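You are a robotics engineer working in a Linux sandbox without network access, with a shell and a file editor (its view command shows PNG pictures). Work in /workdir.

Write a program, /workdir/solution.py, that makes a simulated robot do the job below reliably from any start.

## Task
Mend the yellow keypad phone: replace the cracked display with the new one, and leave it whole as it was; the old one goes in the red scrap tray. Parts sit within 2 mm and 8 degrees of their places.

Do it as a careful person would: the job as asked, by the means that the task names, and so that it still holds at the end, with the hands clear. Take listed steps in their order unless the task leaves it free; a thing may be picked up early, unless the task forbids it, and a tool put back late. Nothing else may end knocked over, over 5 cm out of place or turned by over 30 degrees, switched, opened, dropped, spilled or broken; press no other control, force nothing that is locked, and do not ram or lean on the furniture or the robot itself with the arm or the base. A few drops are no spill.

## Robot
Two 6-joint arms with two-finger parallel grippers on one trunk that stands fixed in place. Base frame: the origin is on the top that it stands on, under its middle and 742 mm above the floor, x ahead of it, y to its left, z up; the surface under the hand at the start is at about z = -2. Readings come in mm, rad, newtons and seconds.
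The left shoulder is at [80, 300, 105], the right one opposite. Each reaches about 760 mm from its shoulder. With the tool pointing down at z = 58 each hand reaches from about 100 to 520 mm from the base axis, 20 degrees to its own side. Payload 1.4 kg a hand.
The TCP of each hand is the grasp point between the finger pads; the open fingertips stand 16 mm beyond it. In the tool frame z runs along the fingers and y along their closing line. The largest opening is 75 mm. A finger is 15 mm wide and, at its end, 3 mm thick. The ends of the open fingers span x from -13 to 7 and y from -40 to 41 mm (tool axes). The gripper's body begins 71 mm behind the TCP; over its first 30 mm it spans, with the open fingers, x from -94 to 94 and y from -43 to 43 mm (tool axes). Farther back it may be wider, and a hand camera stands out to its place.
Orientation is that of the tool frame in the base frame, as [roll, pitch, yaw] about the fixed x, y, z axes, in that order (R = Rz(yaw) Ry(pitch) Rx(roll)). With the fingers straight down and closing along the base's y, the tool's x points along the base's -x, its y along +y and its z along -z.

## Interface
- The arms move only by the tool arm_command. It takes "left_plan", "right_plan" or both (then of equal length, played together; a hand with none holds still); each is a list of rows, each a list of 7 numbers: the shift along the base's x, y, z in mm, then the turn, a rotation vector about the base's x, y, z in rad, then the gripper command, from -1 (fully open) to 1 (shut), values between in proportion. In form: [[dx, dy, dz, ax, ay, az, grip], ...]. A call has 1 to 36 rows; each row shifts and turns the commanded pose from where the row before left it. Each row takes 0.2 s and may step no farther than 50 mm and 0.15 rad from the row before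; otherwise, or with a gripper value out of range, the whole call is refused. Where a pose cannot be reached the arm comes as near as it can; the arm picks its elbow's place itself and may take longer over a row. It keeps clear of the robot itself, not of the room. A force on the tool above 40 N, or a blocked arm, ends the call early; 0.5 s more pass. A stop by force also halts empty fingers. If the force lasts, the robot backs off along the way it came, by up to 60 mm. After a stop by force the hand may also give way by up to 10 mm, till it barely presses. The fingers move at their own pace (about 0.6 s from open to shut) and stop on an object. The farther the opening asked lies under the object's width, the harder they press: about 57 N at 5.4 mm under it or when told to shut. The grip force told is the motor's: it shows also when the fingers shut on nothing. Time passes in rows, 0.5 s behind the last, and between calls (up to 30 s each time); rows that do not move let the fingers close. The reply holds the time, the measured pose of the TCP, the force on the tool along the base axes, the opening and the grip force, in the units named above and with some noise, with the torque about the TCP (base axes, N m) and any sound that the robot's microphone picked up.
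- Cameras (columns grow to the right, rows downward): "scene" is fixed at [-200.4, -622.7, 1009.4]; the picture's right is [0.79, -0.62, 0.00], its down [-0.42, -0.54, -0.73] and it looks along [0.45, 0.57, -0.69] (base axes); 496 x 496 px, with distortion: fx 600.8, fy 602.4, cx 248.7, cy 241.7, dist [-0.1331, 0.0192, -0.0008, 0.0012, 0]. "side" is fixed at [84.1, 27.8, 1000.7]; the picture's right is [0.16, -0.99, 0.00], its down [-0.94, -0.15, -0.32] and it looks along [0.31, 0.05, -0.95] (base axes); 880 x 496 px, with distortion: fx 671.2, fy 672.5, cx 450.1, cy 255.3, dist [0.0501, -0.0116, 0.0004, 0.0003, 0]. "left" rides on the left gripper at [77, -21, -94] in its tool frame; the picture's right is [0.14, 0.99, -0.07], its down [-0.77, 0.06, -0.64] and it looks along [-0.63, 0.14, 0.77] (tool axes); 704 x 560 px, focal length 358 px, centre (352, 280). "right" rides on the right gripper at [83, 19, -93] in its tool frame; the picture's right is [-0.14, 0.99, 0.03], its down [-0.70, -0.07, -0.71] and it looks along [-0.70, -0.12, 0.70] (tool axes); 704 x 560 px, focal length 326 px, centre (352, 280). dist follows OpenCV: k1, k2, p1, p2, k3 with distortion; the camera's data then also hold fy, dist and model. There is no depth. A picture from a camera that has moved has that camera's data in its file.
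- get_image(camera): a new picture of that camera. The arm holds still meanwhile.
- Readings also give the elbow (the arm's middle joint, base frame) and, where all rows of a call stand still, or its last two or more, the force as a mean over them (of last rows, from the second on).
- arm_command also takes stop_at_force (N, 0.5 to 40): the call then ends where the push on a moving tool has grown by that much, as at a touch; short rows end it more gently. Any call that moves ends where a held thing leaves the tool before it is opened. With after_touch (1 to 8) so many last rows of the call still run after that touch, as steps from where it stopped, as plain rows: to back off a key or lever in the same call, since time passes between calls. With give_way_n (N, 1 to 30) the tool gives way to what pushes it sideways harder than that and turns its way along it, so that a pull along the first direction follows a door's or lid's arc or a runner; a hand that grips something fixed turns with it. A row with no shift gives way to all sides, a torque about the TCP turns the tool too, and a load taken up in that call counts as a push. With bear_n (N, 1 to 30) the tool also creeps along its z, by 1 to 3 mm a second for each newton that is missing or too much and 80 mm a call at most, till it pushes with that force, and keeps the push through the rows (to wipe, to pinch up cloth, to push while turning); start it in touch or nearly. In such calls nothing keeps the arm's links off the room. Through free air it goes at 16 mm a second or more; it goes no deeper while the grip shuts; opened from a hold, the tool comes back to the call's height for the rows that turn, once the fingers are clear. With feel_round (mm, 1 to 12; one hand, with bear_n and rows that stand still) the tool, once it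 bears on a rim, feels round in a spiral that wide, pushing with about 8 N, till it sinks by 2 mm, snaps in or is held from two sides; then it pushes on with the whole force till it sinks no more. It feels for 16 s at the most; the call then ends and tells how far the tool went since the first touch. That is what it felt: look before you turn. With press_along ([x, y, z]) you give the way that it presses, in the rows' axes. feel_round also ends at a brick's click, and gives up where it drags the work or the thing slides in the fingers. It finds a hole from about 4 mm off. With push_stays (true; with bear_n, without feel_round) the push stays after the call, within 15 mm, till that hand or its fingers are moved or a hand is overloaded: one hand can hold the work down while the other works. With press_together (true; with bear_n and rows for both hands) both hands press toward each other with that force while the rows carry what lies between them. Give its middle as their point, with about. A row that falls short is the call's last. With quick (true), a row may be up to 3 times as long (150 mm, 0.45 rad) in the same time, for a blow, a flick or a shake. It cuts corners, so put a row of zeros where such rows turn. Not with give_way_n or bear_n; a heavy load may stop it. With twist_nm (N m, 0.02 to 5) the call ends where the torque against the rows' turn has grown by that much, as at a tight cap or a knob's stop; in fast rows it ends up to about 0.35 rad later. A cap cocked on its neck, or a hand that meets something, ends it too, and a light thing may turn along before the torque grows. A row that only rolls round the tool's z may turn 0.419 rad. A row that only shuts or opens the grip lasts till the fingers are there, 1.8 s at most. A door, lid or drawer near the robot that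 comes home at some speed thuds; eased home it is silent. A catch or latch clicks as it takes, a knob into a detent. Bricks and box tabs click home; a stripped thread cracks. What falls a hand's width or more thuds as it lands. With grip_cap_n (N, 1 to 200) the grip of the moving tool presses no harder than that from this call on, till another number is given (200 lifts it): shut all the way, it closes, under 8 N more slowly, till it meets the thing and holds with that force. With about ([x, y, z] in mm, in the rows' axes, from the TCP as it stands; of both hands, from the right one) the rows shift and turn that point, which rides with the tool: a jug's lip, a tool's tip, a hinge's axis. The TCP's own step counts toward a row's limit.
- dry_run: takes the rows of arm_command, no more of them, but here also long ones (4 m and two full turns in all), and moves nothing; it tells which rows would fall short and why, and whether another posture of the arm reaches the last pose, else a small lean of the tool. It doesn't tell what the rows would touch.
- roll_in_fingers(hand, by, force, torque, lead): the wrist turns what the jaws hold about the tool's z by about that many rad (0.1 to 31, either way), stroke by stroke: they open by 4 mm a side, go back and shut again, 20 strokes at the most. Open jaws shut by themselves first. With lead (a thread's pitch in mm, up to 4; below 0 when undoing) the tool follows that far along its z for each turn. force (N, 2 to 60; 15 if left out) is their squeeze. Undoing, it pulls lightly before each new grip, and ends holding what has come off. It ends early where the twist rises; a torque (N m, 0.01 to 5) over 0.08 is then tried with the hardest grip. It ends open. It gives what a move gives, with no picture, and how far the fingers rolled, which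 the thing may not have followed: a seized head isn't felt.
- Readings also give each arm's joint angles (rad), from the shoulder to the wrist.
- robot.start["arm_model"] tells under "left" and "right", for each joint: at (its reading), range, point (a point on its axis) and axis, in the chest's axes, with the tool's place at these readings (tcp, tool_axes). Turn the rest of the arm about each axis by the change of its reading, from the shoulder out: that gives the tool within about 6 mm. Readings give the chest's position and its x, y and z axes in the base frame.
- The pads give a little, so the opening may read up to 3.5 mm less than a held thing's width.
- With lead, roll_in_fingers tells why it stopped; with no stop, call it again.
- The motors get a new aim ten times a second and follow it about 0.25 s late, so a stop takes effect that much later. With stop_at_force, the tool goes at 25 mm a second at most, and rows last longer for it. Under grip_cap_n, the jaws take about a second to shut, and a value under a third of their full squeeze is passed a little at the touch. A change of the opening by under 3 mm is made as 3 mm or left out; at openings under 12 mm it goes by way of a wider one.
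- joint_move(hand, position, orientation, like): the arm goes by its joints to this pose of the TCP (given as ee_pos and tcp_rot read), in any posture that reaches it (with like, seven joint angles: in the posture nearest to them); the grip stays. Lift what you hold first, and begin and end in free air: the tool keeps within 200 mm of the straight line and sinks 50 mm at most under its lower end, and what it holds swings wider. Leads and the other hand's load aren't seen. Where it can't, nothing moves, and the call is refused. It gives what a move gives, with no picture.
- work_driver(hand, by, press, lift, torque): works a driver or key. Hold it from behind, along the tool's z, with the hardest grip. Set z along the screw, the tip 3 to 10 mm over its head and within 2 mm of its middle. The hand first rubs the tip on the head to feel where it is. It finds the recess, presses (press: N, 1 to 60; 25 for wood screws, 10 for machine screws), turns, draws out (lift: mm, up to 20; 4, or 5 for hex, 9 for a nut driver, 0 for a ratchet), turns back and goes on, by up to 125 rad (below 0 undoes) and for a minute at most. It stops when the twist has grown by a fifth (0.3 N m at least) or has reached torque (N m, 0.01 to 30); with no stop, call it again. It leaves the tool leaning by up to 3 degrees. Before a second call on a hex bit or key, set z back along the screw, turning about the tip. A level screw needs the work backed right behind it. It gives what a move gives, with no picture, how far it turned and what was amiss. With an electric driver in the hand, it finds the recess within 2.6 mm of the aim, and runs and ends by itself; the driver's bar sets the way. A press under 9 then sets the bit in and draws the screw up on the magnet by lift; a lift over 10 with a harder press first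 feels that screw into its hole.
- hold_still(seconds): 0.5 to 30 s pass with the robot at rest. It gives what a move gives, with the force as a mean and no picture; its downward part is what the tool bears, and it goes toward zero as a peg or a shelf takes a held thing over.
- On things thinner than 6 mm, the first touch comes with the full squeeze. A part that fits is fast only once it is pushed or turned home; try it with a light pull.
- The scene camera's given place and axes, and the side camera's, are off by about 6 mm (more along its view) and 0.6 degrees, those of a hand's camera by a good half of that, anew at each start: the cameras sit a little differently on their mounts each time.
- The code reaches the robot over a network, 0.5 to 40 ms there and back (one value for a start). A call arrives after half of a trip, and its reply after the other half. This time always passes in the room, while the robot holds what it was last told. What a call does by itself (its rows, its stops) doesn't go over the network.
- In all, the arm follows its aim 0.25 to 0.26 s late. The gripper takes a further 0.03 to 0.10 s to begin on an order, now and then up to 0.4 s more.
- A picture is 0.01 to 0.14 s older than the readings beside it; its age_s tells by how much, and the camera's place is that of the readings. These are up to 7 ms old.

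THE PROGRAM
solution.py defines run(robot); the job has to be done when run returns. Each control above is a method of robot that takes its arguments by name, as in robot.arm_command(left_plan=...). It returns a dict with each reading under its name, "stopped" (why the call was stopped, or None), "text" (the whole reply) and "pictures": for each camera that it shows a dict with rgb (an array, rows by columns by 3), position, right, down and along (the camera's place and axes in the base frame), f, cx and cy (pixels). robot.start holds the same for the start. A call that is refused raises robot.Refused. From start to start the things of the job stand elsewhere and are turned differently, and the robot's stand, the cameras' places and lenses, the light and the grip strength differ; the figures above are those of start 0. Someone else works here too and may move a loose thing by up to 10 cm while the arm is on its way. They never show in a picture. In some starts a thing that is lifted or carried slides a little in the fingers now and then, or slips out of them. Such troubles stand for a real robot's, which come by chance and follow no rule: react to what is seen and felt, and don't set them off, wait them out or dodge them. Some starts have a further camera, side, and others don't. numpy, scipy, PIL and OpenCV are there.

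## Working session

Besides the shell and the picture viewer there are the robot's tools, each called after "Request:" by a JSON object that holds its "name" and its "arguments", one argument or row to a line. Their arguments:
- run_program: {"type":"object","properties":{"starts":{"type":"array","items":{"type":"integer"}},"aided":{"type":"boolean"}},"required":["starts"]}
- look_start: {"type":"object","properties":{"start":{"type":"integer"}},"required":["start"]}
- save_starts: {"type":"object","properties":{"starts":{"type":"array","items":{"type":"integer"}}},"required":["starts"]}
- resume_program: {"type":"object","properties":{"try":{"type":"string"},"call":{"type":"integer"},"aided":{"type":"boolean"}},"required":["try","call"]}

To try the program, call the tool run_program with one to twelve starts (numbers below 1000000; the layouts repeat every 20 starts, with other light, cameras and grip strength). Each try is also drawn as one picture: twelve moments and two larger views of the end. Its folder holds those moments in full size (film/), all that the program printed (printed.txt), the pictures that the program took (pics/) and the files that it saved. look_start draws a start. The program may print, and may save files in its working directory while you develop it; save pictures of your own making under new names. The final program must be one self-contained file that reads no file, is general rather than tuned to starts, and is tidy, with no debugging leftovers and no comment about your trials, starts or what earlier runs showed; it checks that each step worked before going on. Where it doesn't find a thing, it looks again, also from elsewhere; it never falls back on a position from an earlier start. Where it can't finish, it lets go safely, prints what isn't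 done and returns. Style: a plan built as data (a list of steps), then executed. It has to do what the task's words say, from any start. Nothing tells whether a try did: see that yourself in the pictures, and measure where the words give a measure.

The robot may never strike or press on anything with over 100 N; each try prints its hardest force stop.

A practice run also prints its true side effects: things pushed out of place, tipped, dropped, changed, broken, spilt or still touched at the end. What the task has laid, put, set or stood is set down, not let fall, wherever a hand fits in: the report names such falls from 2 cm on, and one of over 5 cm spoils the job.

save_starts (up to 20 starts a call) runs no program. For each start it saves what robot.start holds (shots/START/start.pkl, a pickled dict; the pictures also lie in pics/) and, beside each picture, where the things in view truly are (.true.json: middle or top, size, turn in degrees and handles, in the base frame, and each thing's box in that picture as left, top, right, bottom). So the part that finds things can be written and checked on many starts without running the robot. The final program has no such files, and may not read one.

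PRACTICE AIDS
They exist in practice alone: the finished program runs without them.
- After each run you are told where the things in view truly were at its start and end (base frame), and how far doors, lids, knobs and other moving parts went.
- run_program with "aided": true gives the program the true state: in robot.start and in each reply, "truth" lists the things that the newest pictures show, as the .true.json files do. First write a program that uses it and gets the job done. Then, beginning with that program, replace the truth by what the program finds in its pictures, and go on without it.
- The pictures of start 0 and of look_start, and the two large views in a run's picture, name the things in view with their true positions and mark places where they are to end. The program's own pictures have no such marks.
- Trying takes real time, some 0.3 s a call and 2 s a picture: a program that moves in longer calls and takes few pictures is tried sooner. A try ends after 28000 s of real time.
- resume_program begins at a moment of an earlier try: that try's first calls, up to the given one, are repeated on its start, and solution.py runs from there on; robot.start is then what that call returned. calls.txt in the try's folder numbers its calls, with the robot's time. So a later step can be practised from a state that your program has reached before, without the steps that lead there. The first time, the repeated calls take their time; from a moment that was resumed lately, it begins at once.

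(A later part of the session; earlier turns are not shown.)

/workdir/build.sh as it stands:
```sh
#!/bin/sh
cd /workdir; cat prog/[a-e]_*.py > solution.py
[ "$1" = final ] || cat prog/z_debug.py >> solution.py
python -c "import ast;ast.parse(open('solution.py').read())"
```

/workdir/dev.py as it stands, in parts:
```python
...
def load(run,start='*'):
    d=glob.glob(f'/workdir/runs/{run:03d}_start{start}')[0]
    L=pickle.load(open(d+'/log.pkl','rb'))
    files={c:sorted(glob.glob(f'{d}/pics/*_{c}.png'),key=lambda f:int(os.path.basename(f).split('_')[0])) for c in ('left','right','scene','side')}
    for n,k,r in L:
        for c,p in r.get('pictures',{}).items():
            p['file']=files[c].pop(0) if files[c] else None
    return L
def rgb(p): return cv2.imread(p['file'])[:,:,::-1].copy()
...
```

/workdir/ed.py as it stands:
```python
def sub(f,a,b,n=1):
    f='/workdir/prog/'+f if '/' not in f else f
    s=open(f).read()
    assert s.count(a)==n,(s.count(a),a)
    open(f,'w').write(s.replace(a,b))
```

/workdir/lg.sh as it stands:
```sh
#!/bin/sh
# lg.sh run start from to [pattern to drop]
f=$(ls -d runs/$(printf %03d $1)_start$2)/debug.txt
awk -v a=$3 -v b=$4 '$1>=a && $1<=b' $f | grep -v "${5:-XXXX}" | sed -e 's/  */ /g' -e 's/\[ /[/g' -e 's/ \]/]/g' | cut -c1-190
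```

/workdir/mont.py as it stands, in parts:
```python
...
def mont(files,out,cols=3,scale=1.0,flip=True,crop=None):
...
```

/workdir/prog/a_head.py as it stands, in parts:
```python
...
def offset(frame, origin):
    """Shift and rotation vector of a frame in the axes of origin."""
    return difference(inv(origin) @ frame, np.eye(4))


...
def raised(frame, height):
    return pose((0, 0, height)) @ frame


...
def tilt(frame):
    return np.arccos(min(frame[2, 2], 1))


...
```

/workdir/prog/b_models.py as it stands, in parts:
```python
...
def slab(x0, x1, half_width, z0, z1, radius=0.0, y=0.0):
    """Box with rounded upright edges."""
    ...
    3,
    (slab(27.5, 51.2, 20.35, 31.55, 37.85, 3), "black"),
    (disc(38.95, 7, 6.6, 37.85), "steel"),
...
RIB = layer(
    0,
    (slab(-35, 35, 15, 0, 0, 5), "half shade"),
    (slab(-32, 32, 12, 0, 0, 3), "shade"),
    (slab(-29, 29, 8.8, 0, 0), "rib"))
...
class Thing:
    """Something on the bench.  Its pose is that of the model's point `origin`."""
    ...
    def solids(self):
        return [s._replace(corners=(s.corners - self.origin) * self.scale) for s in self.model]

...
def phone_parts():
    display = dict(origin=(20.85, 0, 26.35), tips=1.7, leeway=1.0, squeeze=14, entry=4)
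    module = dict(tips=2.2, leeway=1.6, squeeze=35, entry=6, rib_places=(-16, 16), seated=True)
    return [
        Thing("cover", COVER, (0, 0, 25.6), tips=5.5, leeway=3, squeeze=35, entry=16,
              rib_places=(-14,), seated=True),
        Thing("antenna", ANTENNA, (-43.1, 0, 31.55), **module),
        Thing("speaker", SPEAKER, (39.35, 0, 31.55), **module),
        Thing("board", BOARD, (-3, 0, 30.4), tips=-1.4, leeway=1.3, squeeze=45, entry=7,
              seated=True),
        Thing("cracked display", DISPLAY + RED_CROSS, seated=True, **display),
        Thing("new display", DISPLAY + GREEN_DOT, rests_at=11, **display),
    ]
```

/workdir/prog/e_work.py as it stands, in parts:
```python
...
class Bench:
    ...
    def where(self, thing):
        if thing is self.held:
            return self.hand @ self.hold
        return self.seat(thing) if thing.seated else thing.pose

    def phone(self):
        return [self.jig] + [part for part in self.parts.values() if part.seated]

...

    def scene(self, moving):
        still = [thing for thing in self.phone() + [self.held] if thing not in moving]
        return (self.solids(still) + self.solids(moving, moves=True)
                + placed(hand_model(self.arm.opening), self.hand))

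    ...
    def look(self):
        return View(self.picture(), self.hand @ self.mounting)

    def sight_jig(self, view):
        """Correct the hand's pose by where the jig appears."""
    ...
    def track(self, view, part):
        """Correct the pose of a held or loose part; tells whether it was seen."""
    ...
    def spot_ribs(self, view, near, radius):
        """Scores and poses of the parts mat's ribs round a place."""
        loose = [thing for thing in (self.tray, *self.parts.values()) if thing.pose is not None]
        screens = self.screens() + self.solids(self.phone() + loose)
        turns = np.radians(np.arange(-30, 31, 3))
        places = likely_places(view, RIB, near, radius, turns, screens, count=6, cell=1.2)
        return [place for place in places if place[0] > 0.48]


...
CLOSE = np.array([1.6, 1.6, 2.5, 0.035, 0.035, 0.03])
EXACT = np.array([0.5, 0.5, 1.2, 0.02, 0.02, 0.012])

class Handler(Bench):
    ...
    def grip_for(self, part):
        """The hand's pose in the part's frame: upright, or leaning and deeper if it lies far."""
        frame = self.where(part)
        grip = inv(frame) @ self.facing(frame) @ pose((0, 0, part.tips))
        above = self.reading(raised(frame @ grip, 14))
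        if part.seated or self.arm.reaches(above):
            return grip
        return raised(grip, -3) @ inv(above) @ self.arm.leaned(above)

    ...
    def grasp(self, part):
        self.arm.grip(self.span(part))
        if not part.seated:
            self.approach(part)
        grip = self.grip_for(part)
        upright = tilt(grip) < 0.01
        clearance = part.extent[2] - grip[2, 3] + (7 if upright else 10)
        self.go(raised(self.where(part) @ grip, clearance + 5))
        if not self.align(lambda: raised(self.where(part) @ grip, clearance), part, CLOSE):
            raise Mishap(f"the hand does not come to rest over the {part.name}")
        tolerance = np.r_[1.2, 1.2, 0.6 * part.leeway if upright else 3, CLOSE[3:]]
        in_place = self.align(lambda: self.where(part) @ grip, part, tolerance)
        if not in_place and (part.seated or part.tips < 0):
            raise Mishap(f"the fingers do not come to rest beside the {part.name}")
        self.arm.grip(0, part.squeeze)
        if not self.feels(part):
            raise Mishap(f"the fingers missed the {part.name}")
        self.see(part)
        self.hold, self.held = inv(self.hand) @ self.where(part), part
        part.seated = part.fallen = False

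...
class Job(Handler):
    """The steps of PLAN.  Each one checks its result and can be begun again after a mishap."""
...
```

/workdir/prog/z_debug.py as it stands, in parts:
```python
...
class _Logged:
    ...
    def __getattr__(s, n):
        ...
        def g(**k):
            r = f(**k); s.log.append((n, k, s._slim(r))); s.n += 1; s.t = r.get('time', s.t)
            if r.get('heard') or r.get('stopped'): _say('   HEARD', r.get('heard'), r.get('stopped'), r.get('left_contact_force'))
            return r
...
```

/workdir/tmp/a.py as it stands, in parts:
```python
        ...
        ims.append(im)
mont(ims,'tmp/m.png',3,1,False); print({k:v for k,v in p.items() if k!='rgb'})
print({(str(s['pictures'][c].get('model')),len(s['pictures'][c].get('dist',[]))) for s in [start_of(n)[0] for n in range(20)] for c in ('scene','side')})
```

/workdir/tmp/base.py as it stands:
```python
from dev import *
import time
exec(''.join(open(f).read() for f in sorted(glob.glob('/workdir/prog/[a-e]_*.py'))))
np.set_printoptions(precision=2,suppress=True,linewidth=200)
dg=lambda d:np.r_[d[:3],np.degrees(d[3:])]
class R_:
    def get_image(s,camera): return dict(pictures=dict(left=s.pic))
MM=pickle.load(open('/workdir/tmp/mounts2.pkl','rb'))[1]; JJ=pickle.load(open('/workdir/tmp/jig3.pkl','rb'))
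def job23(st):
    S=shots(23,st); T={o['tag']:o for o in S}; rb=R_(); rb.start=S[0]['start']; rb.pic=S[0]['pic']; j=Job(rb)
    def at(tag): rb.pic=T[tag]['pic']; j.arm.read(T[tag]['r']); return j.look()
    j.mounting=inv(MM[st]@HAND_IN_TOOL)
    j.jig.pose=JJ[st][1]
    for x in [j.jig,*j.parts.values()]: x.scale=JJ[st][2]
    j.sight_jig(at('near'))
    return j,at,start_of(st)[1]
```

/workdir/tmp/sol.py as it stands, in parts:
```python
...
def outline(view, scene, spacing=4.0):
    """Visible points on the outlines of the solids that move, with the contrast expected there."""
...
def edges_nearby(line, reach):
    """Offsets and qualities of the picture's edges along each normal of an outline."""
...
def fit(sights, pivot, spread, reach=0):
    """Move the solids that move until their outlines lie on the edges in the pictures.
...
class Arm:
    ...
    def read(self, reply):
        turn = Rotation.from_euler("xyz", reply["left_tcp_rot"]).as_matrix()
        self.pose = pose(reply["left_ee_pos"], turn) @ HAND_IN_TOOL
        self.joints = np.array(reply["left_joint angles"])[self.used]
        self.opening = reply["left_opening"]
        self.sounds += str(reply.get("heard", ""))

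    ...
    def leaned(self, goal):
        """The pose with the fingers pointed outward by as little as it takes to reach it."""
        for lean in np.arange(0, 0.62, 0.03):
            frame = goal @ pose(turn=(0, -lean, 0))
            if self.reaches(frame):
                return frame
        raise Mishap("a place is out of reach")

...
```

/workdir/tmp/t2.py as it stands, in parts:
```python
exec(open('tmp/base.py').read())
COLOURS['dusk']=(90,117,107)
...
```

```bash
cd /workdir && ./lg.sh 26 1 0 600 | grep "==\|MISHAP\|place\|misfit\|HEARD\|scale\|LOST" | grep -v "jig was not" | cut -c1-120 | head -48; N=$(grep -m1 "left the tool" runs/026_start1/debug.txt | awk '{print $1}'); ./lg.sh 26 1 $((N-6)) $((N+36)) settle
```

```text
 1 0 == calibrate
 10 8 == measure
 20 20 scale 0.9325
 28 41 scale 0.9498
 31 46 == survey
 43 74 == park cover
 53 96 HEARD pop None [0.0, 0.8, -0.3]
 55 99 place table [-20. 110.]
 67 129 == park antenna
 84 164 HEARD pop, pop None [-3.5, 1.9, -3.3]
 85 166 HEARD snap None [0.8, 0.1, -1.0]
 86 166 place table [-110. -0.]
 97 190 == park speaker
109 215 HEARD pop None [-1.8, 0.1, -0.3]
111 217 place table [-160. -30.]
122 244 == park board
134 270 HEARD pop None [-0.5, 0.5, -1.0]
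136 272 place rib [-81. -132.]
146 298 == scrap cracked display
157 319 HEARD None stopped in row 3 (left hand): the held thing left the tool; the commanded pose is now the measured on
157 319 !! MISHAP the arm stopped (stopped in row 3 (left hand): the held thing left the tool; the commanded pose is now
159 324 == scrap cracked display
184 372 == lay_in new display
217 453 misfit new display free [0.58 -0.7 0.56]
217 453 == mount board
253 530 place rib [-83. -133.]
294 621 misfit board held [0.14 1.19 0.07]
297 625 misfit board free [0.57 2.01 1.63]
308 651 HEARD snap None [-3.4, 1.7, 16.5]
312 657 misfit board free [0.15 -0.23 0.37]
312 657 == snap_on speaker
328 687 place table [-160. -30.]
355 741 place table [-160. -30.]
380 791 place table [-160. -30.]
421 879 misfit speaker held [0.27 0.94 0.54]
424 885 HEARD snap None [-2.9, 1.7, 13.0]
428 891 misfit speaker free [0.19 -0.33 1.19]
428 891 == snap_on antenna
464 965 misfit antenna held [0.2 1.35 0.5]
468 973 HEARD snap None [-2.2, 2.4, 16.5]
472 979 misfit antenna free [0.44 0.26 0.54]
472 979 == snap_on cover
501 1043 misfit cover held [0.36 0.92 0.14]
503 1047 HEARD snap None [-0.2, -1.1, 10.1]
510 1059 == snap_on cover
519 1073 == snap_on cover
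528 1087 == snap_on cover
537 1101 == snap_on cover
152 310 see [0.97] hand-part [-1.14 0.12 10.71 -0.15 0.15 0.12]
154 316 see [0.98] hand-part [-0.08 -0.62 2.25 -0.19 -0.22 0.02]
155 317 grip 0 31.8
156 317 see [0.98] hand-part [-0.08 0.11 2.32 -0.12 -0.21 0.04]
156 317 lift cracked display
157 319 HEARD None stopped in row 3 (left hand): the held thing left the tool; the commanded pose is now the measured one [0.4, -1.0, 1.1]
157 319 !! MISHAP the arm stopped (stopped in row 3 (left hand): the held thing left the tool; the commanded pose is now the measured one) 
157 319 recover
159 324 == scrap cracked display
159 324 grasp cracked display
160 326 grip 43.4 43.4
160 326 approach cracked display
161 327 travel [334. 114. 48.] 2 [0.56 -1.96 -0.64 -0.22 -0.07 -0.24]
163 328 travel [332. 113. 40.] 2 [-1.25 -0.92 -1.47 -0.02 0.48 -0.24]
165 333 see [0.97, 0.99] hand-part [0.7 -0.92 10.62 -0.31 0.19 0.07] seat [0.31 -0.03 -0.63 -0.08 -0.19 0.03]
167 339 see [0.97, 1.0] hand-part [-0.72 -0.18 1.38 -0.12 0.29 0.12] seat [0.39 0. -0.68 -0.14 -0.28 0.02]
168 341 grip 0 31.6
169 341 see [0.97, 1.0] hand-part [-0.72 0.06 1.38 -0.25 0.24 0.05] seat [0.39 -0.15 -0.69 -0.03 -0.2 0.06]
169 341 lift cracked display
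172 346 see [0.97, 0.98] hold [-0.35 0.13 0.95 -0.26 0.3 0.07] seat [0.46 0.34 9.4 0.04 -0.5 -0.06]
172 346 approach scrap tray
173 348 travel [331. 114. 41.] 2 [1.57 0.35 -0.16 -0.2 -0.27 -0.22]
174 351 travel [435. 253. 41.] 2 [-0.05 3.31 -0.37 0.37 -0.26 0.23]
175 351 spot scrap tray 0.83 [430.5 252.75 7.2 0. 0. 13.1]
175 351 set_down
176 353 travel [431. 252. 23.] 3 [-0.92 0.02 1.44 0.34 0.01 -0.29]
179 367 lowered [0.48 0.63 -0.86 -0. -0.1 -0.05]
179 367 release
180 368 grip 43.4 43.6
182 370 see [0.95] hand-part [0.26 1.84 10.87 -0.26 -0.03 0.17]
183 372 travel [431. 255. 48.] 2 [0.24 0.5 2.17 -0.01 -0.53 -0.11]
184 372 spot scrap tray 0.68 [431.59 253.67 7.2 0. 0. 13.1]
184 372 == lay_in new display
184 372 hover new display
184 372 grasp new display
185 373 grip 43.4 43.6
185 373 approach new display
186 378 travel [338. 4. 48.] 2 [-3.15 -3.3 1.41 -0.53 0.51 -0.01]
188 380 travel [337. 2. 27.] 2 [-2.95 -1.77 0.7 -0.39 0.58 -0.08]
190 385 see [1.0] hand-part [0.81 2.58 11.89 0.07 0.04 0.34]
192 390 see [1.0] hand-part [-0.11 0.4 10.49 -0.22 -0.07 -0.1]
```

```bash
cd /workdir && cat >> tmp/base.py <<'EOF'
def replay(run,st):
    """returns job, at(n) -> view with the state of the look at call n, list of ns"""
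    L=load(run,st); rb=R_(); rb.start=L[0][2]; looks={}; r=L[0][2]
    for i,(n,k,x) in enumerate(L):
        if 'left_ee_pos' in x: r=x
        if n=='note' and k['tag']=='look': looks[k['n']]=(k,L[i-1][2]['pictures']['left'],r)
    rb.pic=L[1][2]['pictures']['left']; j=Job(rb); j.log=L
    def at(n):
        k,p,r=looks[n]; p=dict(p); p['rgb']=rgb(p); rb.pic=p; j.arm.read(r); j.bias=k['bias'].copy(); j.mounting=k['mounting']; j.hold=k['hold']
        for t in [j.jig,j.tray,*j.parts.values()]: t.pose,t.seated,t.fallen,t.scale=k['things'][t.name]
        j.held=j.parts.get(k['held']); j.ribs=[Thing('rib',RIB,pose=q) for q in k['ribs']]
        v=j.look(); v.rgb=p['rgb']; return v
    return j,at,sorted(looks)
def overlay(v,scene,s=2,pad=20,gamma=.7,box=None):
    line=outline(v,scene); off,q=edges_nearby(line,4); good=((abs(off)<1)&(q>.3)).any(1); uv=line.pixels
    x0,y0,x1,y1=box or (max(0,int(uv[:,0].min())-pad),max(0,int(uv[:,1].min())-pad),min(v.size[0],int(uv[:,0].max())+pad),min(v.size[1],int(uv[:,1].max())+pad))
    c=cv2.resize(v.rgb[y0:y1,x0:x1,::-1],None,fx=s,fy=s,interpolation=cv2.INTER_CUBIC); c=(255*(c/255.)**gamma).astype(np.uint8)
    for p,g in zip(uv,good): cv2.circle(c,tuple(np.round(((p-(x0,y0)+.5)*s-.5)*16).astype(int)),18,(0,255,0) if g else (0,0,255),-1,cv2.LINE_AA,4)
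    return c
EOF
cat > tmp/t3.py <<'EOF'
exec(open('tmp/base.py').read())
j,at,ns=replay(26,0); p=j.parts['speaker']; ims=[]
for n in (111,117,129,338,340,343):
    v=at(n)
    if n==111: j.sight_jig(v)
    else: j.track(v,p)
    ims.append(overlay(v,j.scene([p]),2.4))
mont(ims,'tmp/m.png',3)
EOF
python tmp/t3.py
```

```text
(no output)
```

View /workdir/tmp/m.png

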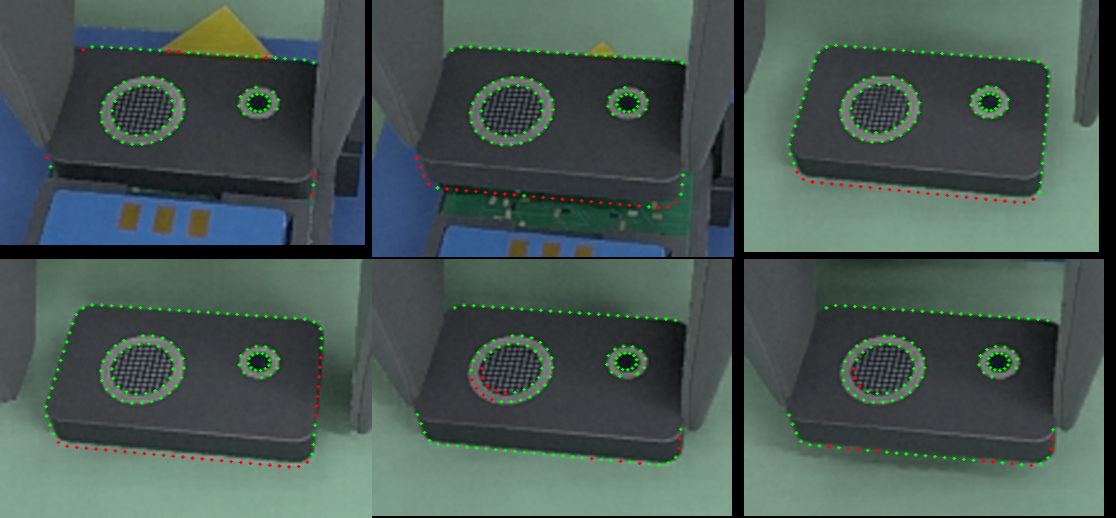

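```bash
cd /workdir && cat > tmp/t3.py <<'EOF'
exec(open('tmp/base.py').read())
j,at,ns=replay(26,1); ims=[]
for n in [n for n in ns if 78<=n<=103][-4:]:
    v=at(n); ims.append(v.rgb[:,:,::-1].copy()); print(n)
mont([ims[0],ims[1],ims[3]],'tmp/m.png',3,.85,crop=(130,200,560,560))
i=0
for n,k,x in j.log[1:]:
    if n!='note':
        i+=1
        if 79<=i<=86 and 'left_ee_pos' in x: print(i,x['left_ee_pos'],x['left_contact_force'],x.get('heard'),x['text'][:0])
j,at,ns=replay(26,0); p=j.parts['speaker']
for x0,z0 in ((27.5,31.55),(27.5,32.3),(27.5,32.9),(28,31.55),(28.5,31.55),(28,32.3),(27.2,33.2)):
    p.model=[p.model[0]._replace(corners=slab(x0,51.2,20.35,z0,37.85,3))]+p.model[1:]; out=[]
    for n in (117,129,336,338,340,343,363,367,402):
        v=at(n); f,sh=fit([(v,j.scene([p]))],j.where(p),(10,10,6,.004,.004,.15),16); out.append((round(sh,2),round(offset(j.hand,f)[2],1)))
    print(x0,z0,out)
EOF
python tmp/t3.py | sed 's/np.float64//g'; ./lg.sh 26 1 72 103 "settle\|travel"
```

```text
86
89
97
103
80 [272.2, 119.5, 48.4] [-0.3, -0.9, -2.5] None 
81 [271.9, 119.9, 48.7] [-0.4, 0.1, -6.0] None 
82 [271.3, 119.6, 48.8] [0.2, 0.8, -9.0] None 
83 [271.4, 119.9, 49.0] [-0.2, 0.9, -11.3] None 
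84 [267.7, 118.2, 72.5] [-3.5, 1.9, -3.3] pop, pop 
85 [271.6, 119.0, 58.5] [0.8, 0.1, -1.0] snap 
27.5 31.55 [(0.77, (3.3)), (0.81, (14.4)), (0.81, (14.4)), (0.76, (2.7)), (0.88, (4.5)), (0.86, (4.1)), (0.76, (2.9)), (0.81, (4.0)), (0.82, (2.4))]
27.5 32.3 [(0.82, (3.6)), (0.98, (14.8)), (1.0, (14.8)), (0.94, (2.9)), (0.99, (3.6)), (0.99, (3.4)), (0.94, (3.1)), (0.97, (3.3)), (0.82, (2.7))]
27.5 32.9 [(0.83, (3.3)), (1.0, (14.4)), (1.0, (14.4)), (0.97, (2.3)), (1.0, (2.7)), (1.0, (2.6)), (0.99, (2.4)), (1.0, (2.4)), (0.85, (2.3))]
28 31.55 [(0.86, (3.5)), (1.0, (14.6)), (1.0, (14.6)), (0.95, (2.7)), (0.99, (3.3)), (1.0, (3.0)), (0.94, (2.8)), (0.99, (2.9)), (0.8, (2.5))]
28.5 31.55 [(0.85, (2.8)), (1.0, (13.8)), (1.0, (13.8)), (0.97, (1.8)), (1.0, (2.0)), (1.0, (1.9)), (1.0, (1.9)), (1.0, (1.6)), (0.84, (1.7))]
28 32.3 [(0.85, (3.1)), (1.0, (14.1)), (1.0, (14.0)), (0.98, (2.0)), (1.0, (2.3)), (1.0, (2.2)), (1.0, (2.1)), (1.0, (1.9)), (0.83, (2.0))]
27.2 33.2 [(0.83, (3.4)), (1.0, (14.7)), (0.99, (14.6)), (0.94, (2.5)), (0.99, (3.1)), (0.98, (2.9)), (0.93, (2.6)), (0.99, (2.7)), (0.84, (2.6))]
 73 141 see [0.97] hand-part [-0.79 -0.92 13.15 0.14 -0.2 -0.29]
 75 147 see [0.97] hand-part [0.96 0.37 3.29 -0. -0.23 0.29]
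 77 151 see [0.97] hand-part [0.03 0.41 2.32 0.03 0.06 -0.19]
 78 153 grip 0 38.2
 79 153 see [0.98] hand-part [0.03 0.15 2.31 0.02 0.09 -0.16]
 79 153 lift antenna
 84 164 HEARD pop, pop None [-3.5, 1.9, -3.3]
 85 166 HEARD snap None [0.8, 0.1, -1.0]
 86 166 see [0.97, 1.0] hold [0.23 0.14 2.12 0. -0.08 -0.05] seat [-0.98 -0.1 10.87 -0.35 0.25 -0.06]
 86 166 place table [-110. -0.]
 89 170 set_down
 94 187 lowered [-0.81 -0.18 -0.07 -0.25 0.23 0.02]
 94 187 release
 95 188 grip 49.9 50.2
 97 190 see [0.85] hand-part [2.19 1.27 11.91 -0.28 -0.05 0.27]
 97 190 == park speaker
 97 190 grasp speaker
 98 191 grip 49.7 50.2
103 203 see [0.94] hand-part [-0.13 1. 13.23 -0.4 -0.03 0.]
```

View /workdir/tmp/m.png

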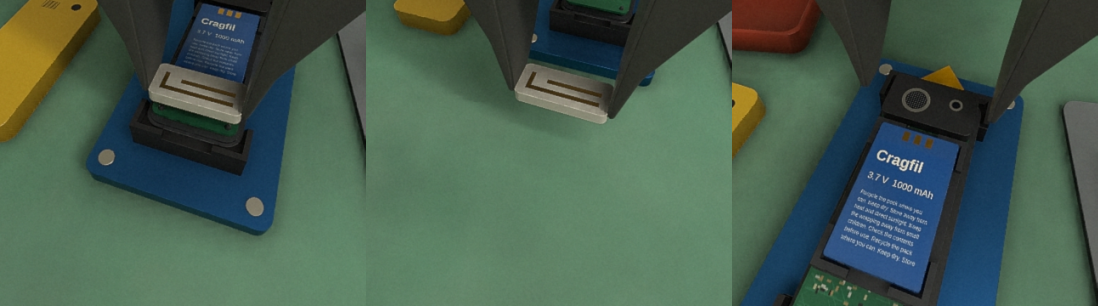

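```bash
cd /workdir && python - <<'EOF'
from ed import sub
sub('b_models.py','slab(27.5, 51.2, 20.35, 31.55, 37.85, 3)','slab(28, 51.2, 20.35, 32.3, 37.85, 3)')
sub('b_models.py','(39.35, 0, 31.55)','(39.6, 0, 31.9)')
sub('b_models.py','tips=1.7, leeway=1.0','tips=1.5, leeway=1.0')
sub('e_work.py','''    def scene(self, moving):
        still = [thing for thing in self.phone() + [self.held] if thing not in moving]
''','''    def known(self):
        return [thing for thing in (self.jig, self.tray, *self.parts.values())
                if self.where(thing) is not None]

    def scene(self, moving):
        still = [thing for thing in self.known() if thing not in moving]
''')
sub('e_work.py','''        loose = [thing for thing in (self.tray, *self.parts.values()) if thing.pose is not None]
        screens = self.screens() + self.solids(self.phone() + loose)''','''        screens = self.screens() + self.solids(self.known())''')
sub('e_work.py','EXACT = np.array([0.5, 0.5, 1.2, 0.02, 0.02, 0.012])','EXACT = np.array([1.0, 1.0, 1.8, 0.02, 0.02, 0.012])')
sub('e_work.py','''        return raised(grip, -3) @ inv(above) @ self.arm.leaned(above)''','''        lean = inv(above) @ self.arm.leaned(above)
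        return raised(grip, -3 if tilt(lean) > 0.07 else 0) @ lean''')
sub('e_work.py','upright = tilt(grip) < 0.01','upright = tilt(grip) < 0.07')
EOF
./build.sh
```

```text
(no output)
```

Request:
{"name": "run_program", "arguments": {
  "starts": [2,3,4,6,7,8,9,10]
}}

```text
start 2: the program ran to its end; ended at 1022 s after 409 calls; force stops 0; side effects: none; picture: runs/027_start2/film.png
truly, at the start (base frame, mm): new display middle [426.0, -15.0, 5.0], turned -95.0 degrees; keypad phone front middle [366.0, 121.0, 20.0], turned -97.0 degrees; yellow phone cover middle [366.0, 121.0, 24.0], turned -97.0 degrees; red scrap tray top [454.0, 276.0, -4.0], turned -106.0 degrees; phone earpiece middle [431.0, -306.0, 4.0], turned -97.0 degrees; large shield middle [378.0, -259.0, 4.0], turned -97.0 degrees; front camera middle [437.0, -262.0, 4.0], turned -97.0 degrees; small main board middle [370.0, -326.0, 4.0], turned -97.0 degrees; rear camera middle [426.0, -350.0, 5.0], turned -97.0 degrees; red scrap tray middle [454.0, 276.0, 2.0], turned -106.0 degrees; headphone jack middle [442.0, -221.0, 4.0], turned -97.0 degrees; small shield middle [384.0, -211.0, 4.0], turned -97.0 degrees; sim reader middle [315.0, -249.0, 4.0], turned -97.0 degrees; blue parts mat middle [322.0, -271.0, -3.0], turned -97.0 degrees; memory card reader middle [321.0, -205.0, 4.0], turned -97.0 degrees; vibration motor middle [262.0, -243.0, 4.0], turned -97.0 degrees
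truly, at the end (base frame, mm): new display middle [387.0, 119.0, 19.0], turned -97.0 degrees; key mat middle [343.0, 124.0, 19.0], turned -97.0 degrees; long circuit board middle [253.0, 11.0, 5.0], turned -99.0 degrees; blue phone battery middle [253.0, 24.0, 6.0], turned -98.0 degrees; keypad phone front middle [366.0, 121.0, 20.0], turned -97.0 degrees; speaker module middle [191.0, 104.0, -5.0], turned -97.0 degrees; antenna module middle [246.0, 135.0, -5.0], turned -97.0 degrees; battery cradle middle [253.0, 23.0, 4.0], turned -98.0 degrees; yellow phone cover middle [311.0, 242.0, -1.0], turned -97.0 degrees; cracked display middle [459.0, 274.0, -2.0], turned -106.0 degrees; red scrap tray top [454.0, 276.0, -4.0], turned -106.0 degrees; phone earpiece middle [431.0, -306.0, 4.0], turned -97.0 degrees; large shield middle [378.0, -259.0, 4.0], turned -97.0 degrees; front camera middle [437.0, -262.0, 4.0], turned -97.0 degrees; small main board middle [370.0, -326.0, 4.0], turned -97.0 degrees; rear camera middle [426.0, -350.0, 5.0], turned -97.0 degrees
lay_in new display: the arm stopped (stopped in row 12 (left hand): the held thing left the tool; the commanded pose is now the measured one)
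mount board: the arm stopped (stopped in row 3 (left hand): the held thing left the tool; the commanded pose is now the measured one)
mount board: the board was not found
mount board: the board was not found
mount board: the board was not found
mount board: the board was not found
mount board: the board was not found
mount board: the board was not found
Not done: mount board, snap_on speaker, snap_on antenna, snap_on cover

start 3: the program ran to its end; ended at 637 s after 313 calls; force stops 0; side effects: none; picture: runs/027_start3/film.png
truly, at the start (base frame, mm): new display middle [428.0, -78.0, 13.0], turned -105.0 degrees; yellow phone cover middle [383.0, 86.0, 34.0], turned -96.0 degrees; red scrap tray top [488.0, 190.0, 4.0], turned 78.0 degrees; large shield middle [403.0, -291.0, 12.0], turned -96.0 degrees; small shield middle [408.0, -238.0, 12.0], turned -96.0 degrees; front camera middle [459.0, -293.0, 13.0], turned -96.0 degrees; sim reader middle [342.0, -283.0, 13.0], turned -96.0 degrees; phone earpiece middle [454.0, -342.0, 13.0], turned -96.0 degrees; small main board middle [395.0, -366.0, 12.0], turned -96.0 degrees; blue parts mat middle [349.0, -307.0, 5.0], turned -96.0 degrees; headphone jack middle [464.0, -246.0, 13.0], turned -96.0 degrees; memory card reader middle [347.0, -234.0, 13.0], turned -96.0 degrees; rear camera middle [450.0, -390.0, 13.0], turned -96.0 degrees; vibration motor middle [290.0, -278.0, 13.0], turned -96.0 degrees; small phone frame middle [282.0, -357.0, 13.0], turned -96.0 degrees; red scrap tray middle [488.0, 190.0, 11.0], turned 78.0 degrees
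truly, at the end (base frame, mm): new display middle [428.0, -78.0, 13.0], turned -105.0 degrees; key mat middle [359.0, 89.0, 28.0], turned -96.0 degrees; long circuit board middle [353.0, 28.0, 7.0], turned -99.0 degrees; blue phone battery middle [261.0, -29.0, 15.0], turned -105.0 degrees; keypad phone front middle [383.0, 86.0, 29.0], turned -96.0 degrees; speaker module middle [250.0, 168.0, 3.0], turned -96.0 degrees; antenna module middle [264.0, 99.0, 3.0], turned -96.0 degrees; battery cradle middle [261.0, -29.0, 13.0], turned -105.0 degrees; yellow phone cover middle [352.0, 198.0, 7.0], turned -96.0 degrees; cracked display middle [404.0, 84.0, 28.0], turned -96.0 degrees; red scrap tray top [488.0, 190.0, 4.0], turned 78.0 degrees; large shield middle [403.0, -291.0, 12.0], turned -96.0 degrees; small shield middle [408.0, -238.0, 12.0], turned -96.0 degrees; front camera middle [459.0, -293.0, 13.0], turned -96.0 degrees; sim reader middle [342.0, -283.0, 13.0], turned -96.0 degrees; phone earpiece middle [454.0, -342.0, 13.0], turned -96.0 degrees
park board: the board is not where it was
park board: the board was not found
park board: the board was not found
park board: the board was not found
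park board: the board was not found
park board: the board was not found
park board: the board was not found
Not done: park board, scrap cracked display, lay_in new display, mount board, snap_on speaker, snap_on antenna, snap_on cover

start 4: the program ran to its end; ended at 985 s after 486 calls; force stops 0; side effects: none; picture: runs/027_start4/film.png
truly, at the start (base frame, mm): new display middle [439.0, 1.0, 6.0], turned -102.0 degrees; keypad phone front middle [339.0, 134.0, 21.0], turned -93.0 degrees; yellow phone cover middle [339.0, 134.0, 25.0], turned -93.0 degrees; red scrap tray top [410.0, 295.0, -4.0], turned -95.0 degrees; red scrap tray middle [410.0, 295.0, 3.0], turned -95.0 degrees; small main board middle [379.0, -316.0, 4.0], turned -93.0 degrees; phone earpiece middle [439.0, -289.0, 4.0], turned -93.0 degrees; large shield middle [382.0, -242.0, 4.0], turned -93.0 degrees; rear camera middle [437.0, -338.0, 5.0], turned -93.0 degrees; front camera middle [441.0, -240.0, 4.0], turned -93.0 degrees; blue parts mat middle [327.0, -261.0, -3.0], turned -93.0 degrees; sim reader middle [318.0, -237.0, 4.0], turned -93.0 degrees; small shield middle [384.0, -189.0, 4.0], turned -93.0 degrees; headphone jack middle [443.0, -194.0, 4.0], turned -93.0 degrees; memory card reader middle [320.0, -188.0, 4.0], turned -93.0 degrees; small phone frame middle [261.0, -313.0, 4.0], turned -93.0 degrees
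truly, at the end (base frame, mm): new display middle [360.0, 133.0, 20.0], turned -92.0 degrees; keypad phone front middle [339.0, 134.0, 21.0], turned -93.0 degrees; yellow phone cover middle [339.0, 134.0, 25.0], turned -93.0 degrees; cracked display middle [414.0, 298.0, -2.0], turned -93.0 degrees; red scrap tray top [410.0, 295.0, -4.0], turned -95.0 degrees; small main board middle [379.0, -316.0, 4.0], turned -93.0 degrees; phone earpiece middle [439.0, -289.0, 4.0], turned -93.0 degrees; large shield middle [382.0, -242.0, 4.0], turned -93.0 degrees; rear camera middle [437.0, -338.0, 5.0], turned -93.0 degrees; front camera middle [441.0, -240.0, 4.0], turned -93.0 degrees; blue parts mat middle [327.0, -261.0, -3.0], turned -93.0 degrees; sim reader middle [318.0, -237.0, 4.0], turned -93.0 degrees; small shield middle [384.0, -189.0, 4.0], turned -93.0 degrees; headphone jack middle [443.0, -194.0, 4.0], turned -93.0 degrees; memory card reader middle [320.0, -188.0, 4.0], turned -93.0 degrees; small phone frame middle [261.0, -313.0, 4.0], turned -93.0 degrees
snap_on antenna: no place stays free for the antenna
snap_on antenna: no place stays free for the antenna
The phone is mended and the cracked display lies in the tray.

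start 6: the program ran to its end; ended at 271 s after 150 calls; force stops 0; side effects: none; picture: runs/027_start6/film.png
truly, at the start (base frame, mm): new display middle [341.0, 32.0, 9.0], turned -82.0 degrees; keypad phone front middle [228.0, 170.0, 25.0], turned -76.0 degrees; yellow phone cover middle [228.0, 170.0, 30.0], turned -76.0 degrees; red scrap tray top [297.0, 329.0, -1.0], turned -81.0 degrees; red scrap tray middle [297.0, 329.0, 5.0], turned -81.0 degrees; small main board middle [390.0, -250.0, 8.0], turned -76.0 degrees; rear camera middle [451.0, -254.0, 9.0], turned -76.0 degrees; phone earpiece middle [440.0, -208.0, 8.0], turned -76.0 degrees; large shield middle [373.0, -181.0, 8.0], turned -76.0 degrees; blue parts mat middle [326.0, -213.0, 1.0], turned -76.0 degrees; small phone frame middle [277.0, -279.0, 9.0], turned -76.0 degrees; leaflet middle [477.0, 281.0, 123.0], turned -79.0 degrees; front camera middle [429.0, -163.0, 9.0], turned -76.0 degrees; sim reader middle [311.0, -193.0, 8.0], turned -76.0 degrees; vibration motor middle [259.0, -206.0, 8.0], turned -76.0 degrees; small shield middle [361.0, -131.0, 8.0], turned -76.0 degrees
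truly, at the end (base frame, mm): new display middle [341.0, 32.0, 9.0], turned -82.0 degrees; long circuit board middle [228.0, 170.0, 28.0], turned -76.0 degrees; blue phone battery middle [225.0, 169.0, 33.0], turned -76.0 degrees; keypad phone front middle [228.0, 170.0, 25.0], turned -76.0 degrees; speaker module middle [269.0, 180.0, 32.0], turned -76.0 degrees; antenna module middle [183.0, 159.0, 32.0], turned -76.0 degrees; battery cradle middle [225.0, 169.0, 31.0], turned -76.0 degrees; yellow phone cover middle [222.0, -51.0, 10.0], turned -83.0 degrees; cracked display middle [250.0, 175.0, 25.0], turned -76.0 degrees; red scrap tray top [297.0, 329.0, -1.0], turned -81.0 degrees; small main board middle [390.0, -250.0, 8.0], turned -76.0 degrees; grey parts mat middle [247.0, -13.0, 1.0], turned -82.0 degrees; rear camera middle [451.0, -254.0, 9.0], turned -76.0 degrees; phone earpiece middle [440.0, -208.0, 8.0], turned -76.0 degrees; large shield middle [373.0, -181.0, 8.0], turned -76.0 degrees; blue parts mat middle [326.0, -213.0, 1.0], turned -76.0 degrees
park cover: the cover is not where it was
park cover: the cover is not where it was
park cover: the cover is not where it was
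park cover: the cover is not where it was
park cover: the cover is not where it was
park cover: the cover is not where it was
park cover: the cover is not where it was
Not done: park cover, park antenna, park speaker, park board, scrap cracked display, lay_in new display, mount board, snap_on speaker, snap_on antenna, snap_on cover

start 7: the program ran to its end; ended at 605 s after 292 calls; force stops 0; side effects: none; picture: runs/027_start7/film.png
truly, at the start (base frame, mm): new display middle [450.0, 43.0, 12.0], turned -78.0 degrees; keypad phone front middle [325.0, 141.0, 31.0], turned -82.0 degrees; yellow phone cover middle [325.0, 141.0, 35.0], turned -82.0 degrees; red scrap tray top [381.0, 315.0, 4.0], turned -80.0 degrees; red scrap tray middle [381.0, 315.0, 10.0], turned -80.0 degrees; small main board middle [449.0, -289.0, 12.0], turned -82.0 degrees; blue parts mat middle [384.0, -249.0, 5.0], turned -82.0 degrees; sim reader middle [371.0, -230.0, 12.0], turned -82.0 degrees; small phone frame middle [322.0, -309.0, 12.0], turned -82.0 degrees; large shield middle [440.0, -222.0, 12.0], turned -82.0 degrees; vibration motor middle [312.0, -238.0, 12.0], turned -82.0 degrees; memory card reader middle [364.0, -186.0, 12.0], turned -82.0 degrees; rear camera middle [516.0, -298.0, 13.0], turned -82.0 degrees; phone earpiece middle [509.0, -253.0, 12.0], turned -82.0 degrees; small shield middle [433.0, -174.0, 12.0], turned -82.0 degrees; front camera middle [503.0, -209.0, 13.0], turned -82.0 degrees
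truly, at the end (base frame, mm): new display middle [347.0, 145.0, 30.0], turned -82.0 degrees; long circuit board middle [325.0, 141.0, 33.0], turned -82.0 degrees; blue phone battery middle [248.0, 2.0, 14.0], turned -80.0 degrees; keypad phone front middle [325.0, 141.0, 31.0], turned -82.0 degrees; speaker module middle [160.0, 96.0, 3.0], turned -82.0 degrees; antenna module middle [207.0, 124.0, 3.0], turned -82.0 degrees; battery cradle middle [248.0, 1.0, 12.0], turned -80.0 degrees; yellow phone cover middle [249.0, 254.0, 7.0], turned -82.0 degrees; cracked display middle [380.0, 316.0, 6.0], turned -82.0 degrees; red scrap tray top [381.0, 315.0, 4.0], turned -80.0 degrees; small main board middle [449.0, -289.0, 12.0], turned -82.0 degrees; blue parts mat middle [384.0, -249.0, 5.0], turned -82.0 degrees; sim reader middle [371.0, -230.0, 12.0], turned -82.0 degrees; small phone frame middle [322.0, -309.0, 12.0], turned -82.0 degrees; large shield middle [440.0, -222.0, 12.0], turned -82.0 degrees; vibration motor middle [312.0, -238.0, 12.0], turned -82.0 degrees
mount board: the board is not in its seat
mount board: the board is not where it was
mount board: the board is not where it was
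mount board: the board is not where it was
mount board: the board is not where it was
mount board: the board is not where it was
mount board: the board is not where it was
Not done: mount board, snap_on speaker, snap_on antenna, snap_on cover

start 8: the program ran to its end; ended at 866 s after 409 calls; force stops 0; side effects: none; picture: runs/027_start8/film.png
truly, at the start (base frame, mm): new display middle [352.0, 80.0, 4.0], turned -83.0 degrees; keypad phone front middle [236.0, 191.0, 17.0], turned -76.0 degrees; yellow phone cover middle [236.0, 191.0, 21.0], turned -76.0 degrees; red scrap tray top [287.0, 374.0, -5.0], turned -72.0 degrees; leaflet middle [484.0, 299.0, 118.0], turned -78.0 degrees; small main board middle [405.0, -224.0, 3.0], turned -76.0 degrees; rear camera middle [471.0, -226.0, 4.0], turned -76.0 degrees; small phone frame middle [281.0, -257.0, 3.0], turned -76.0 degrees; phone earpiece middle [461.0, -182.0, 3.0], turned -76.0 degrees; blue parts mat middle [336.0, -191.0, -4.0], turned -76.0 degrees; large shield middle [389.0, -158.0, 3.0], turned -76.0 degrees; sim reader middle [321.0, -173.0, 3.0], turned -76.0 degrees; front camera middle [450.0, -139.0, 3.0], turned -76.0 degrees; small shield middle [377.0, -111.0, 3.0], turned -76.0 degrees; memory card reader middle [310.0, -130.0, 3.0], turned -76.0 degrees; red scrap tray middle [287.0, 374.0, 1.0], turned -72.0 degrees
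truly, at the end (base frame, mm): new display middle [255.0, 195.0, 17.0], turned -76.0 degrees; key mat middle [214.0, 185.0, 17.0], turned -76.0 degrees; long circuit board middle [254.0, 69.0, 2.0], turned -85.0 degrees; blue phone battery middle [251.0, 68.0, 7.0], turned -85.0 degrees; keypad phone front middle [236.0, 191.0, 17.0], turned -76.0 degrees; speaker module middle [83.0, 102.0, -6.0], turned -76.0 degrees; antenna module middle [131.0, 204.0, -6.0], turned -70.0 degrees; battery cradle middle [251.0, 68.0, 5.0], turned -85.0 degrees; yellow phone cover middle [244.0, 8.0, 5.0], turned -82.0 degrees; cracked display middle [290.0, 376.0, -4.0], turned -67.0 degrees; red scrap tray top [287.0, 374.0, -5.0], turned -72.0 degrees; small main board middle [405.0, -224.0, 3.0], turned -76.0 degrees; rear camera middle [471.0, -226.0, 4.0], turned -76.0 degrees; small phone frame middle [281.0, -257.0, 3.0], turned -76.0 degrees; phone earpiece middle [461.0, -182.0, 3.0], turned -76.0 degrees; blue parts mat middle [336.0, -191.0, -4.0], turned -76.0 degrees
scrap cracked display: the arm stopped (stopped in row 4 (left hand): the held thing left the tool; the commanded pose is now the measured one)
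scrap cracked display: the arm stopped (stopped in row 4 (left hand): the held thing left the tool; the commanded pose is now the measured one)
scrap cracked display: the arm stopped (stopped in row 3 (left hand): the held thing left the tool; the commanded pose is now the measured one)
lay_in new display: the new display is not in its seat
lay_in new display: the new display is not in its seat
lay_in new display: the arm stopped (stopped in row 4 (left hand): the held thing left the tool; the commanded pose is now the measured one)
lay_in new display: the new display is not in its seat
lay_in new display: the new display is not in its seat
lay_in new display: the new display is not in its seat
lay_in new display: the new display is not in its seat
Not done: lay_in new display, mount board, snap_on speaker, snap_on antenna, snap_on cover

start 9: the program ran to its end; ended at 223 s after 117 calls; force stops 0; side effects: none; picture: runs/027_start9/film.png
truly, at the start (base frame, mm): new display middle [341.0, 113.0, 10.0], turned -79.0 degrees; yellow phone cover middle [227.0, 232.0, 31.0], turned -76.0 degrees; red scrap tray top [275.0, 414.0, 1.0], turned -74.0 degrees; leaflet middle [503.0, 254.0, 123.0], turned -78.0 degrees; small main board middle [393.0, -188.0, 10.0], turned -76.0 degrees; rear camera middle [451.0, -193.0, 11.0], turned -76.0 degrees; small phone frame middle [285.0, -218.0, 10.0], turned -76.0 degrees; phone earpiece middle [439.0, -146.0, 10.0], turned -76.0 degrees; blue parts mat middle [330.0, -149.0, 3.0], turned -76.0 degrees; large shield middle [374.0, -116.0, 10.0], turned -76.0 degrees; sim reader middle [315.0, -129.0, 10.0], turned -76.0 degrees; front camera middle [427.0, -98.0, 10.0], turned -76.0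 degrees; vibration motor middle [266.0, -142.0, 10.0], turned -76.0 degrees; grey parts mat middle [254.0, 66.0, 3.0], turned -79.0 degrees; leaflet middle [649.0, -288.0, 123.0], turned -75.0 degrees; red scrap tray middle [275.0, 414.0, 8.0], turned -74.0 degrees
truly, at the end (base frame, mm): new display middle [341.0, 113.0, 10.0], turned -79.0 degrees; keypad phone front middle [231.0, 32.0, 13.0], turned -79.0 degrees; yellow phone cover middle [231.0, 32.0, 17.0], turned -79.0 degrees; red scrap tray top [275.0, 414.0, 1.0], turned -74.0 degrees; small main board middle [393.0, -188.0, 10.0], turned -76.0 degrees; grey parts mat middle [254.0, 66.0, 3.0], turned -79.0 degrees; rear camera middle [451.0, -193.0, 11.0], turned -76.0 degrees; small phone frame middle [285.0, -218.0, 10.0], turned -76.0 degrees; phone earpiece middle [439.0, -146.0, 10.0], turned -76.0 degrees; blue parts mat middle [330.0, -149.0, 3.0], turned -76.0 degrees; large shield middle [374.0, -116.0, 10.0], turned -76.0 degrees; sim reader middle [315.0, -129.0, 10.0], turned -76.0 degrees; front camera middle [427.0, -98.0, 10.0], turned -76.0 degrees; vibration motor middle [266.0, -142.0, 10.0], turned -76.0 degrees; leaflet middle [649.0, -288.0, 123.0], turned -75.0 degrees; small shield middle [361.0, -65.0, 10.0], turned -76.0 degrees
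park antenna: the jig was not recognised
park antenna: the jig was not recognised
park antenna: the jig was not recognised
park antenna: the jig was not recognised
park antenna: the jig was not recognised
park antenna: the jig was not recognised
park antenna: the jig was not recognised
Not done: park antenna, park speaker, park board, scrap cracked display, lay_in new display, mount board, snap_on speaker, snap_on antenna, snap_on cover

start 10: the program ran to its end; ended at 917 s after 432 calls; force stops 0; side effects: none; picture: runs/027_start10/film.png
truly, at the start (base frame, mm): new display middle [371.0, -52.0, 12.0], turned -88.0 degrees; keypad phone front middle [311.0, 95.0, 29.0], turned -91.0 degrees; yellow phone cover middle [311.0, 95.0, 34.0], turned -91.0 degrees; red scrap tray top [407.0, 255.0, 2.0], turned -97.0 degrees; front camera middle [428.0, -280.0, 13.0], turned -91.0 degrees; large shield middle [365.0, -283.0, 12.0], turned -91.0 degrees; red scrap tray middle [407.0, 255.0, 9.0], turned -97.0 degrees; phone earpiece middle [427.0, -323.0, 12.0], turned -91.0 degrees; headphone jack middle [429.0, -239.0, 13.0], turned -91.0 degrees; small shield middle [366.0, -236.0, 12.0], turned -91.0 degrees; small main board middle [364.0, -348.0, 12.0], turned -91.0 degrees; rear camera middle [426.0, -366.0, 13.0], turned -91.0 degrees; sim reader middle [297.0, -279.0, 12.0], turned -91.0 degrees; blue parts mat middle [307.0, -300.0, 4.0], turned -91.0 degrees; memory card reader middle [298.0, -236.0, 12.0], turned -91.0 degrees; vibration motor middle [239.0, -278.0, 12.0], turned -91.0 degrees
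truly, at the end (base frame, mm): new display middle [333.0, 94.0, 29.0], turned -91.0 degrees; keypad phone front middle [311.0, 95.0, 29.0], turned -91.0 degrees; yellow phone cover middle [311.0, 95.0, 34.0], turned -91.0 degrees; cracked display middle [412.0, 255.0, 4.0], turned -101.0 degrees; red scrap tray top [407.0, 255.0, 2.0], turned -97.0 degrees; front camera middle [428.0, -280.0, 13.0], turned -91.0 degrees; large shield middle [365.0, -283.0, 12.0], turned -91.0 degrees; phone earpiece middle [427.0, -323.0, 12.0], turned -91.0 degrees; headphone jack middle [429.0, -239.0, 13.0], turned -91.0 degrees; small shield middle [366.0, -236.0, 12.0], turned -91.0 degrees; small main board middle [364.0, -348.0, 12.0], turned -91.0 degrees; rear camera middle [426.0, -366.0, 13.0], turned -91.0 degrees; sim reader middle [297.0, -279.0, 12.0], turned -91.0 degrees; blue parts mat middle [307.0, -300.0, 4.0], turned -91.0 degrees; memory card reader middle [298.0, -236.0, 12.0], turned -91.0 degrees; vibration motor middle [239.0, -278.0, 12.0], turned -91.0 degrees
lay_in new display: the fingers missed the new display
The phone is mended and the cracked display lies in the tray.
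```

```bash
cd /workdir; for s in 2 3 4 6 7 8 9 10; do python - $s <<'EOF'
import sys,pickle,numpy as np
st=sys.argv[1]; L=pickle.load(open(f'runs/027_start{st}/log.pkl','rb')); i=0; prev=None; out=[]
steps=[(int(l.split()[0]),l.split()[-1]) for l in open(f'runs/027_start{st}/debug.txt') if ' == ' in l]
for n,k,x in L[1:]:
    if n=='note': continue
    i+=1
    if 'left_ee_pos' in x:
        if x.get('heard'): out.append(f"{[s for a,s in steps if a<i][-1]}@{i}:{x['heard']}({prev['left_contact_force'][2]})")
        prev=x
print(st,' '.join(out))
EOF
done; ./lg.sh 27 9 50 72 "settle\|travel"; ls start0/pics; ls runs | head -40 | tr '\n' ' '
```

```text
2 cover@56:pop(-1.0) antenna@85:pop(-4.0) speaker@112:pop(-0.2) board@142:pop(-9.3)
3 cover@57:pop(-0.4) antenna@86:pop(0.0) speaker@117:pop(-0.6) board@143:pop(-5.7)
4 cover@56:pop(-4.1) antenna@89:pop(-10.6) speaker@120:pop(-6.9) board@150:pop(-3.9) board@301:snap(17.9) speaker@335:snap(12.6) antenna@446:snap(12.2) cover@480:snap(12.0)
6 cover@52:pop(-0.3)
7 cover@54:pop(-2.8) antenna@80:pop(-4.3) speaker@106:pop(-0.2) board@132:pop(0.9)
8 cover@52:pop(0.2) antenna@76:pop(0.8) speaker@104:pop(-0.6) board@131:pop(-7.5)
9 cover@54:pop(0.5)
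10 cover@53:pop(-3.6) antenna@81:pop(-7.3) speaker@110:pop(-1.3) board@138:pop(-3.9) board@322:snap(12.0) speaker@356:snap(12.3) antenna@392:snap(12.3) cover@426:snap(13.8)
 51 92 see [1.0] hand-part [0.11 0.38 5.31 0.06 0.1 0.05]
 52 94 grip 0 47.5
 53 94 see [1.0] hand-part [0.12 0.14 5.3 -0.01 0.13 0.06]
 53 94 lift cover
 54 97 HEARD pop None [-1.1, 0.7, -1.2]
 56 100 see [0.88, 0.81] hold [0.08 0.14 5.34 0.07 0.2 0.03] seat [1.13 -0.01 20.06 0.22 -0.32 -0.04]
 56 100 place rib [-49. -202.]
 59 105 ribs [(0.52, 243.0, 27.0, 11)]
 59 105 set_down
 64 123 lowered [-1.15 1.42 2.97 0.49 0.32 -0.17]
 64 123 release
 65 124 grip 58.9 58.5
 67 127 see [1.0] hand-part [-0.23 0.72 22.41 0.35 0.4 0.03]
 67 127 == park antenna
 67 127 grasp antenna
 68 128 grip 52.6 52.5
000_left.json
000_left.png
000_right.json
000_right.png
000_scene.json
000_scene.png
000_side.json
000_side.png
002_start0 003_start0 004_start0 005_start0 005_start1 005_start2 006_start0 006_start1 007_start0 008_start0 009_start0 010_start0 011_start0 012_start0 013_start0 014_start0 015_start0 016_start0 017_start0 018_start0 019_start0 020_start0 021_start0 022_start0 023_start0 023_start1 023_start12 023_start14 023_start15 023_start3 023_start4 023_start6 023_start8 023_start9 024_start12 024_start17 024_start3 025_start6 026_start0 026_start1 
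```

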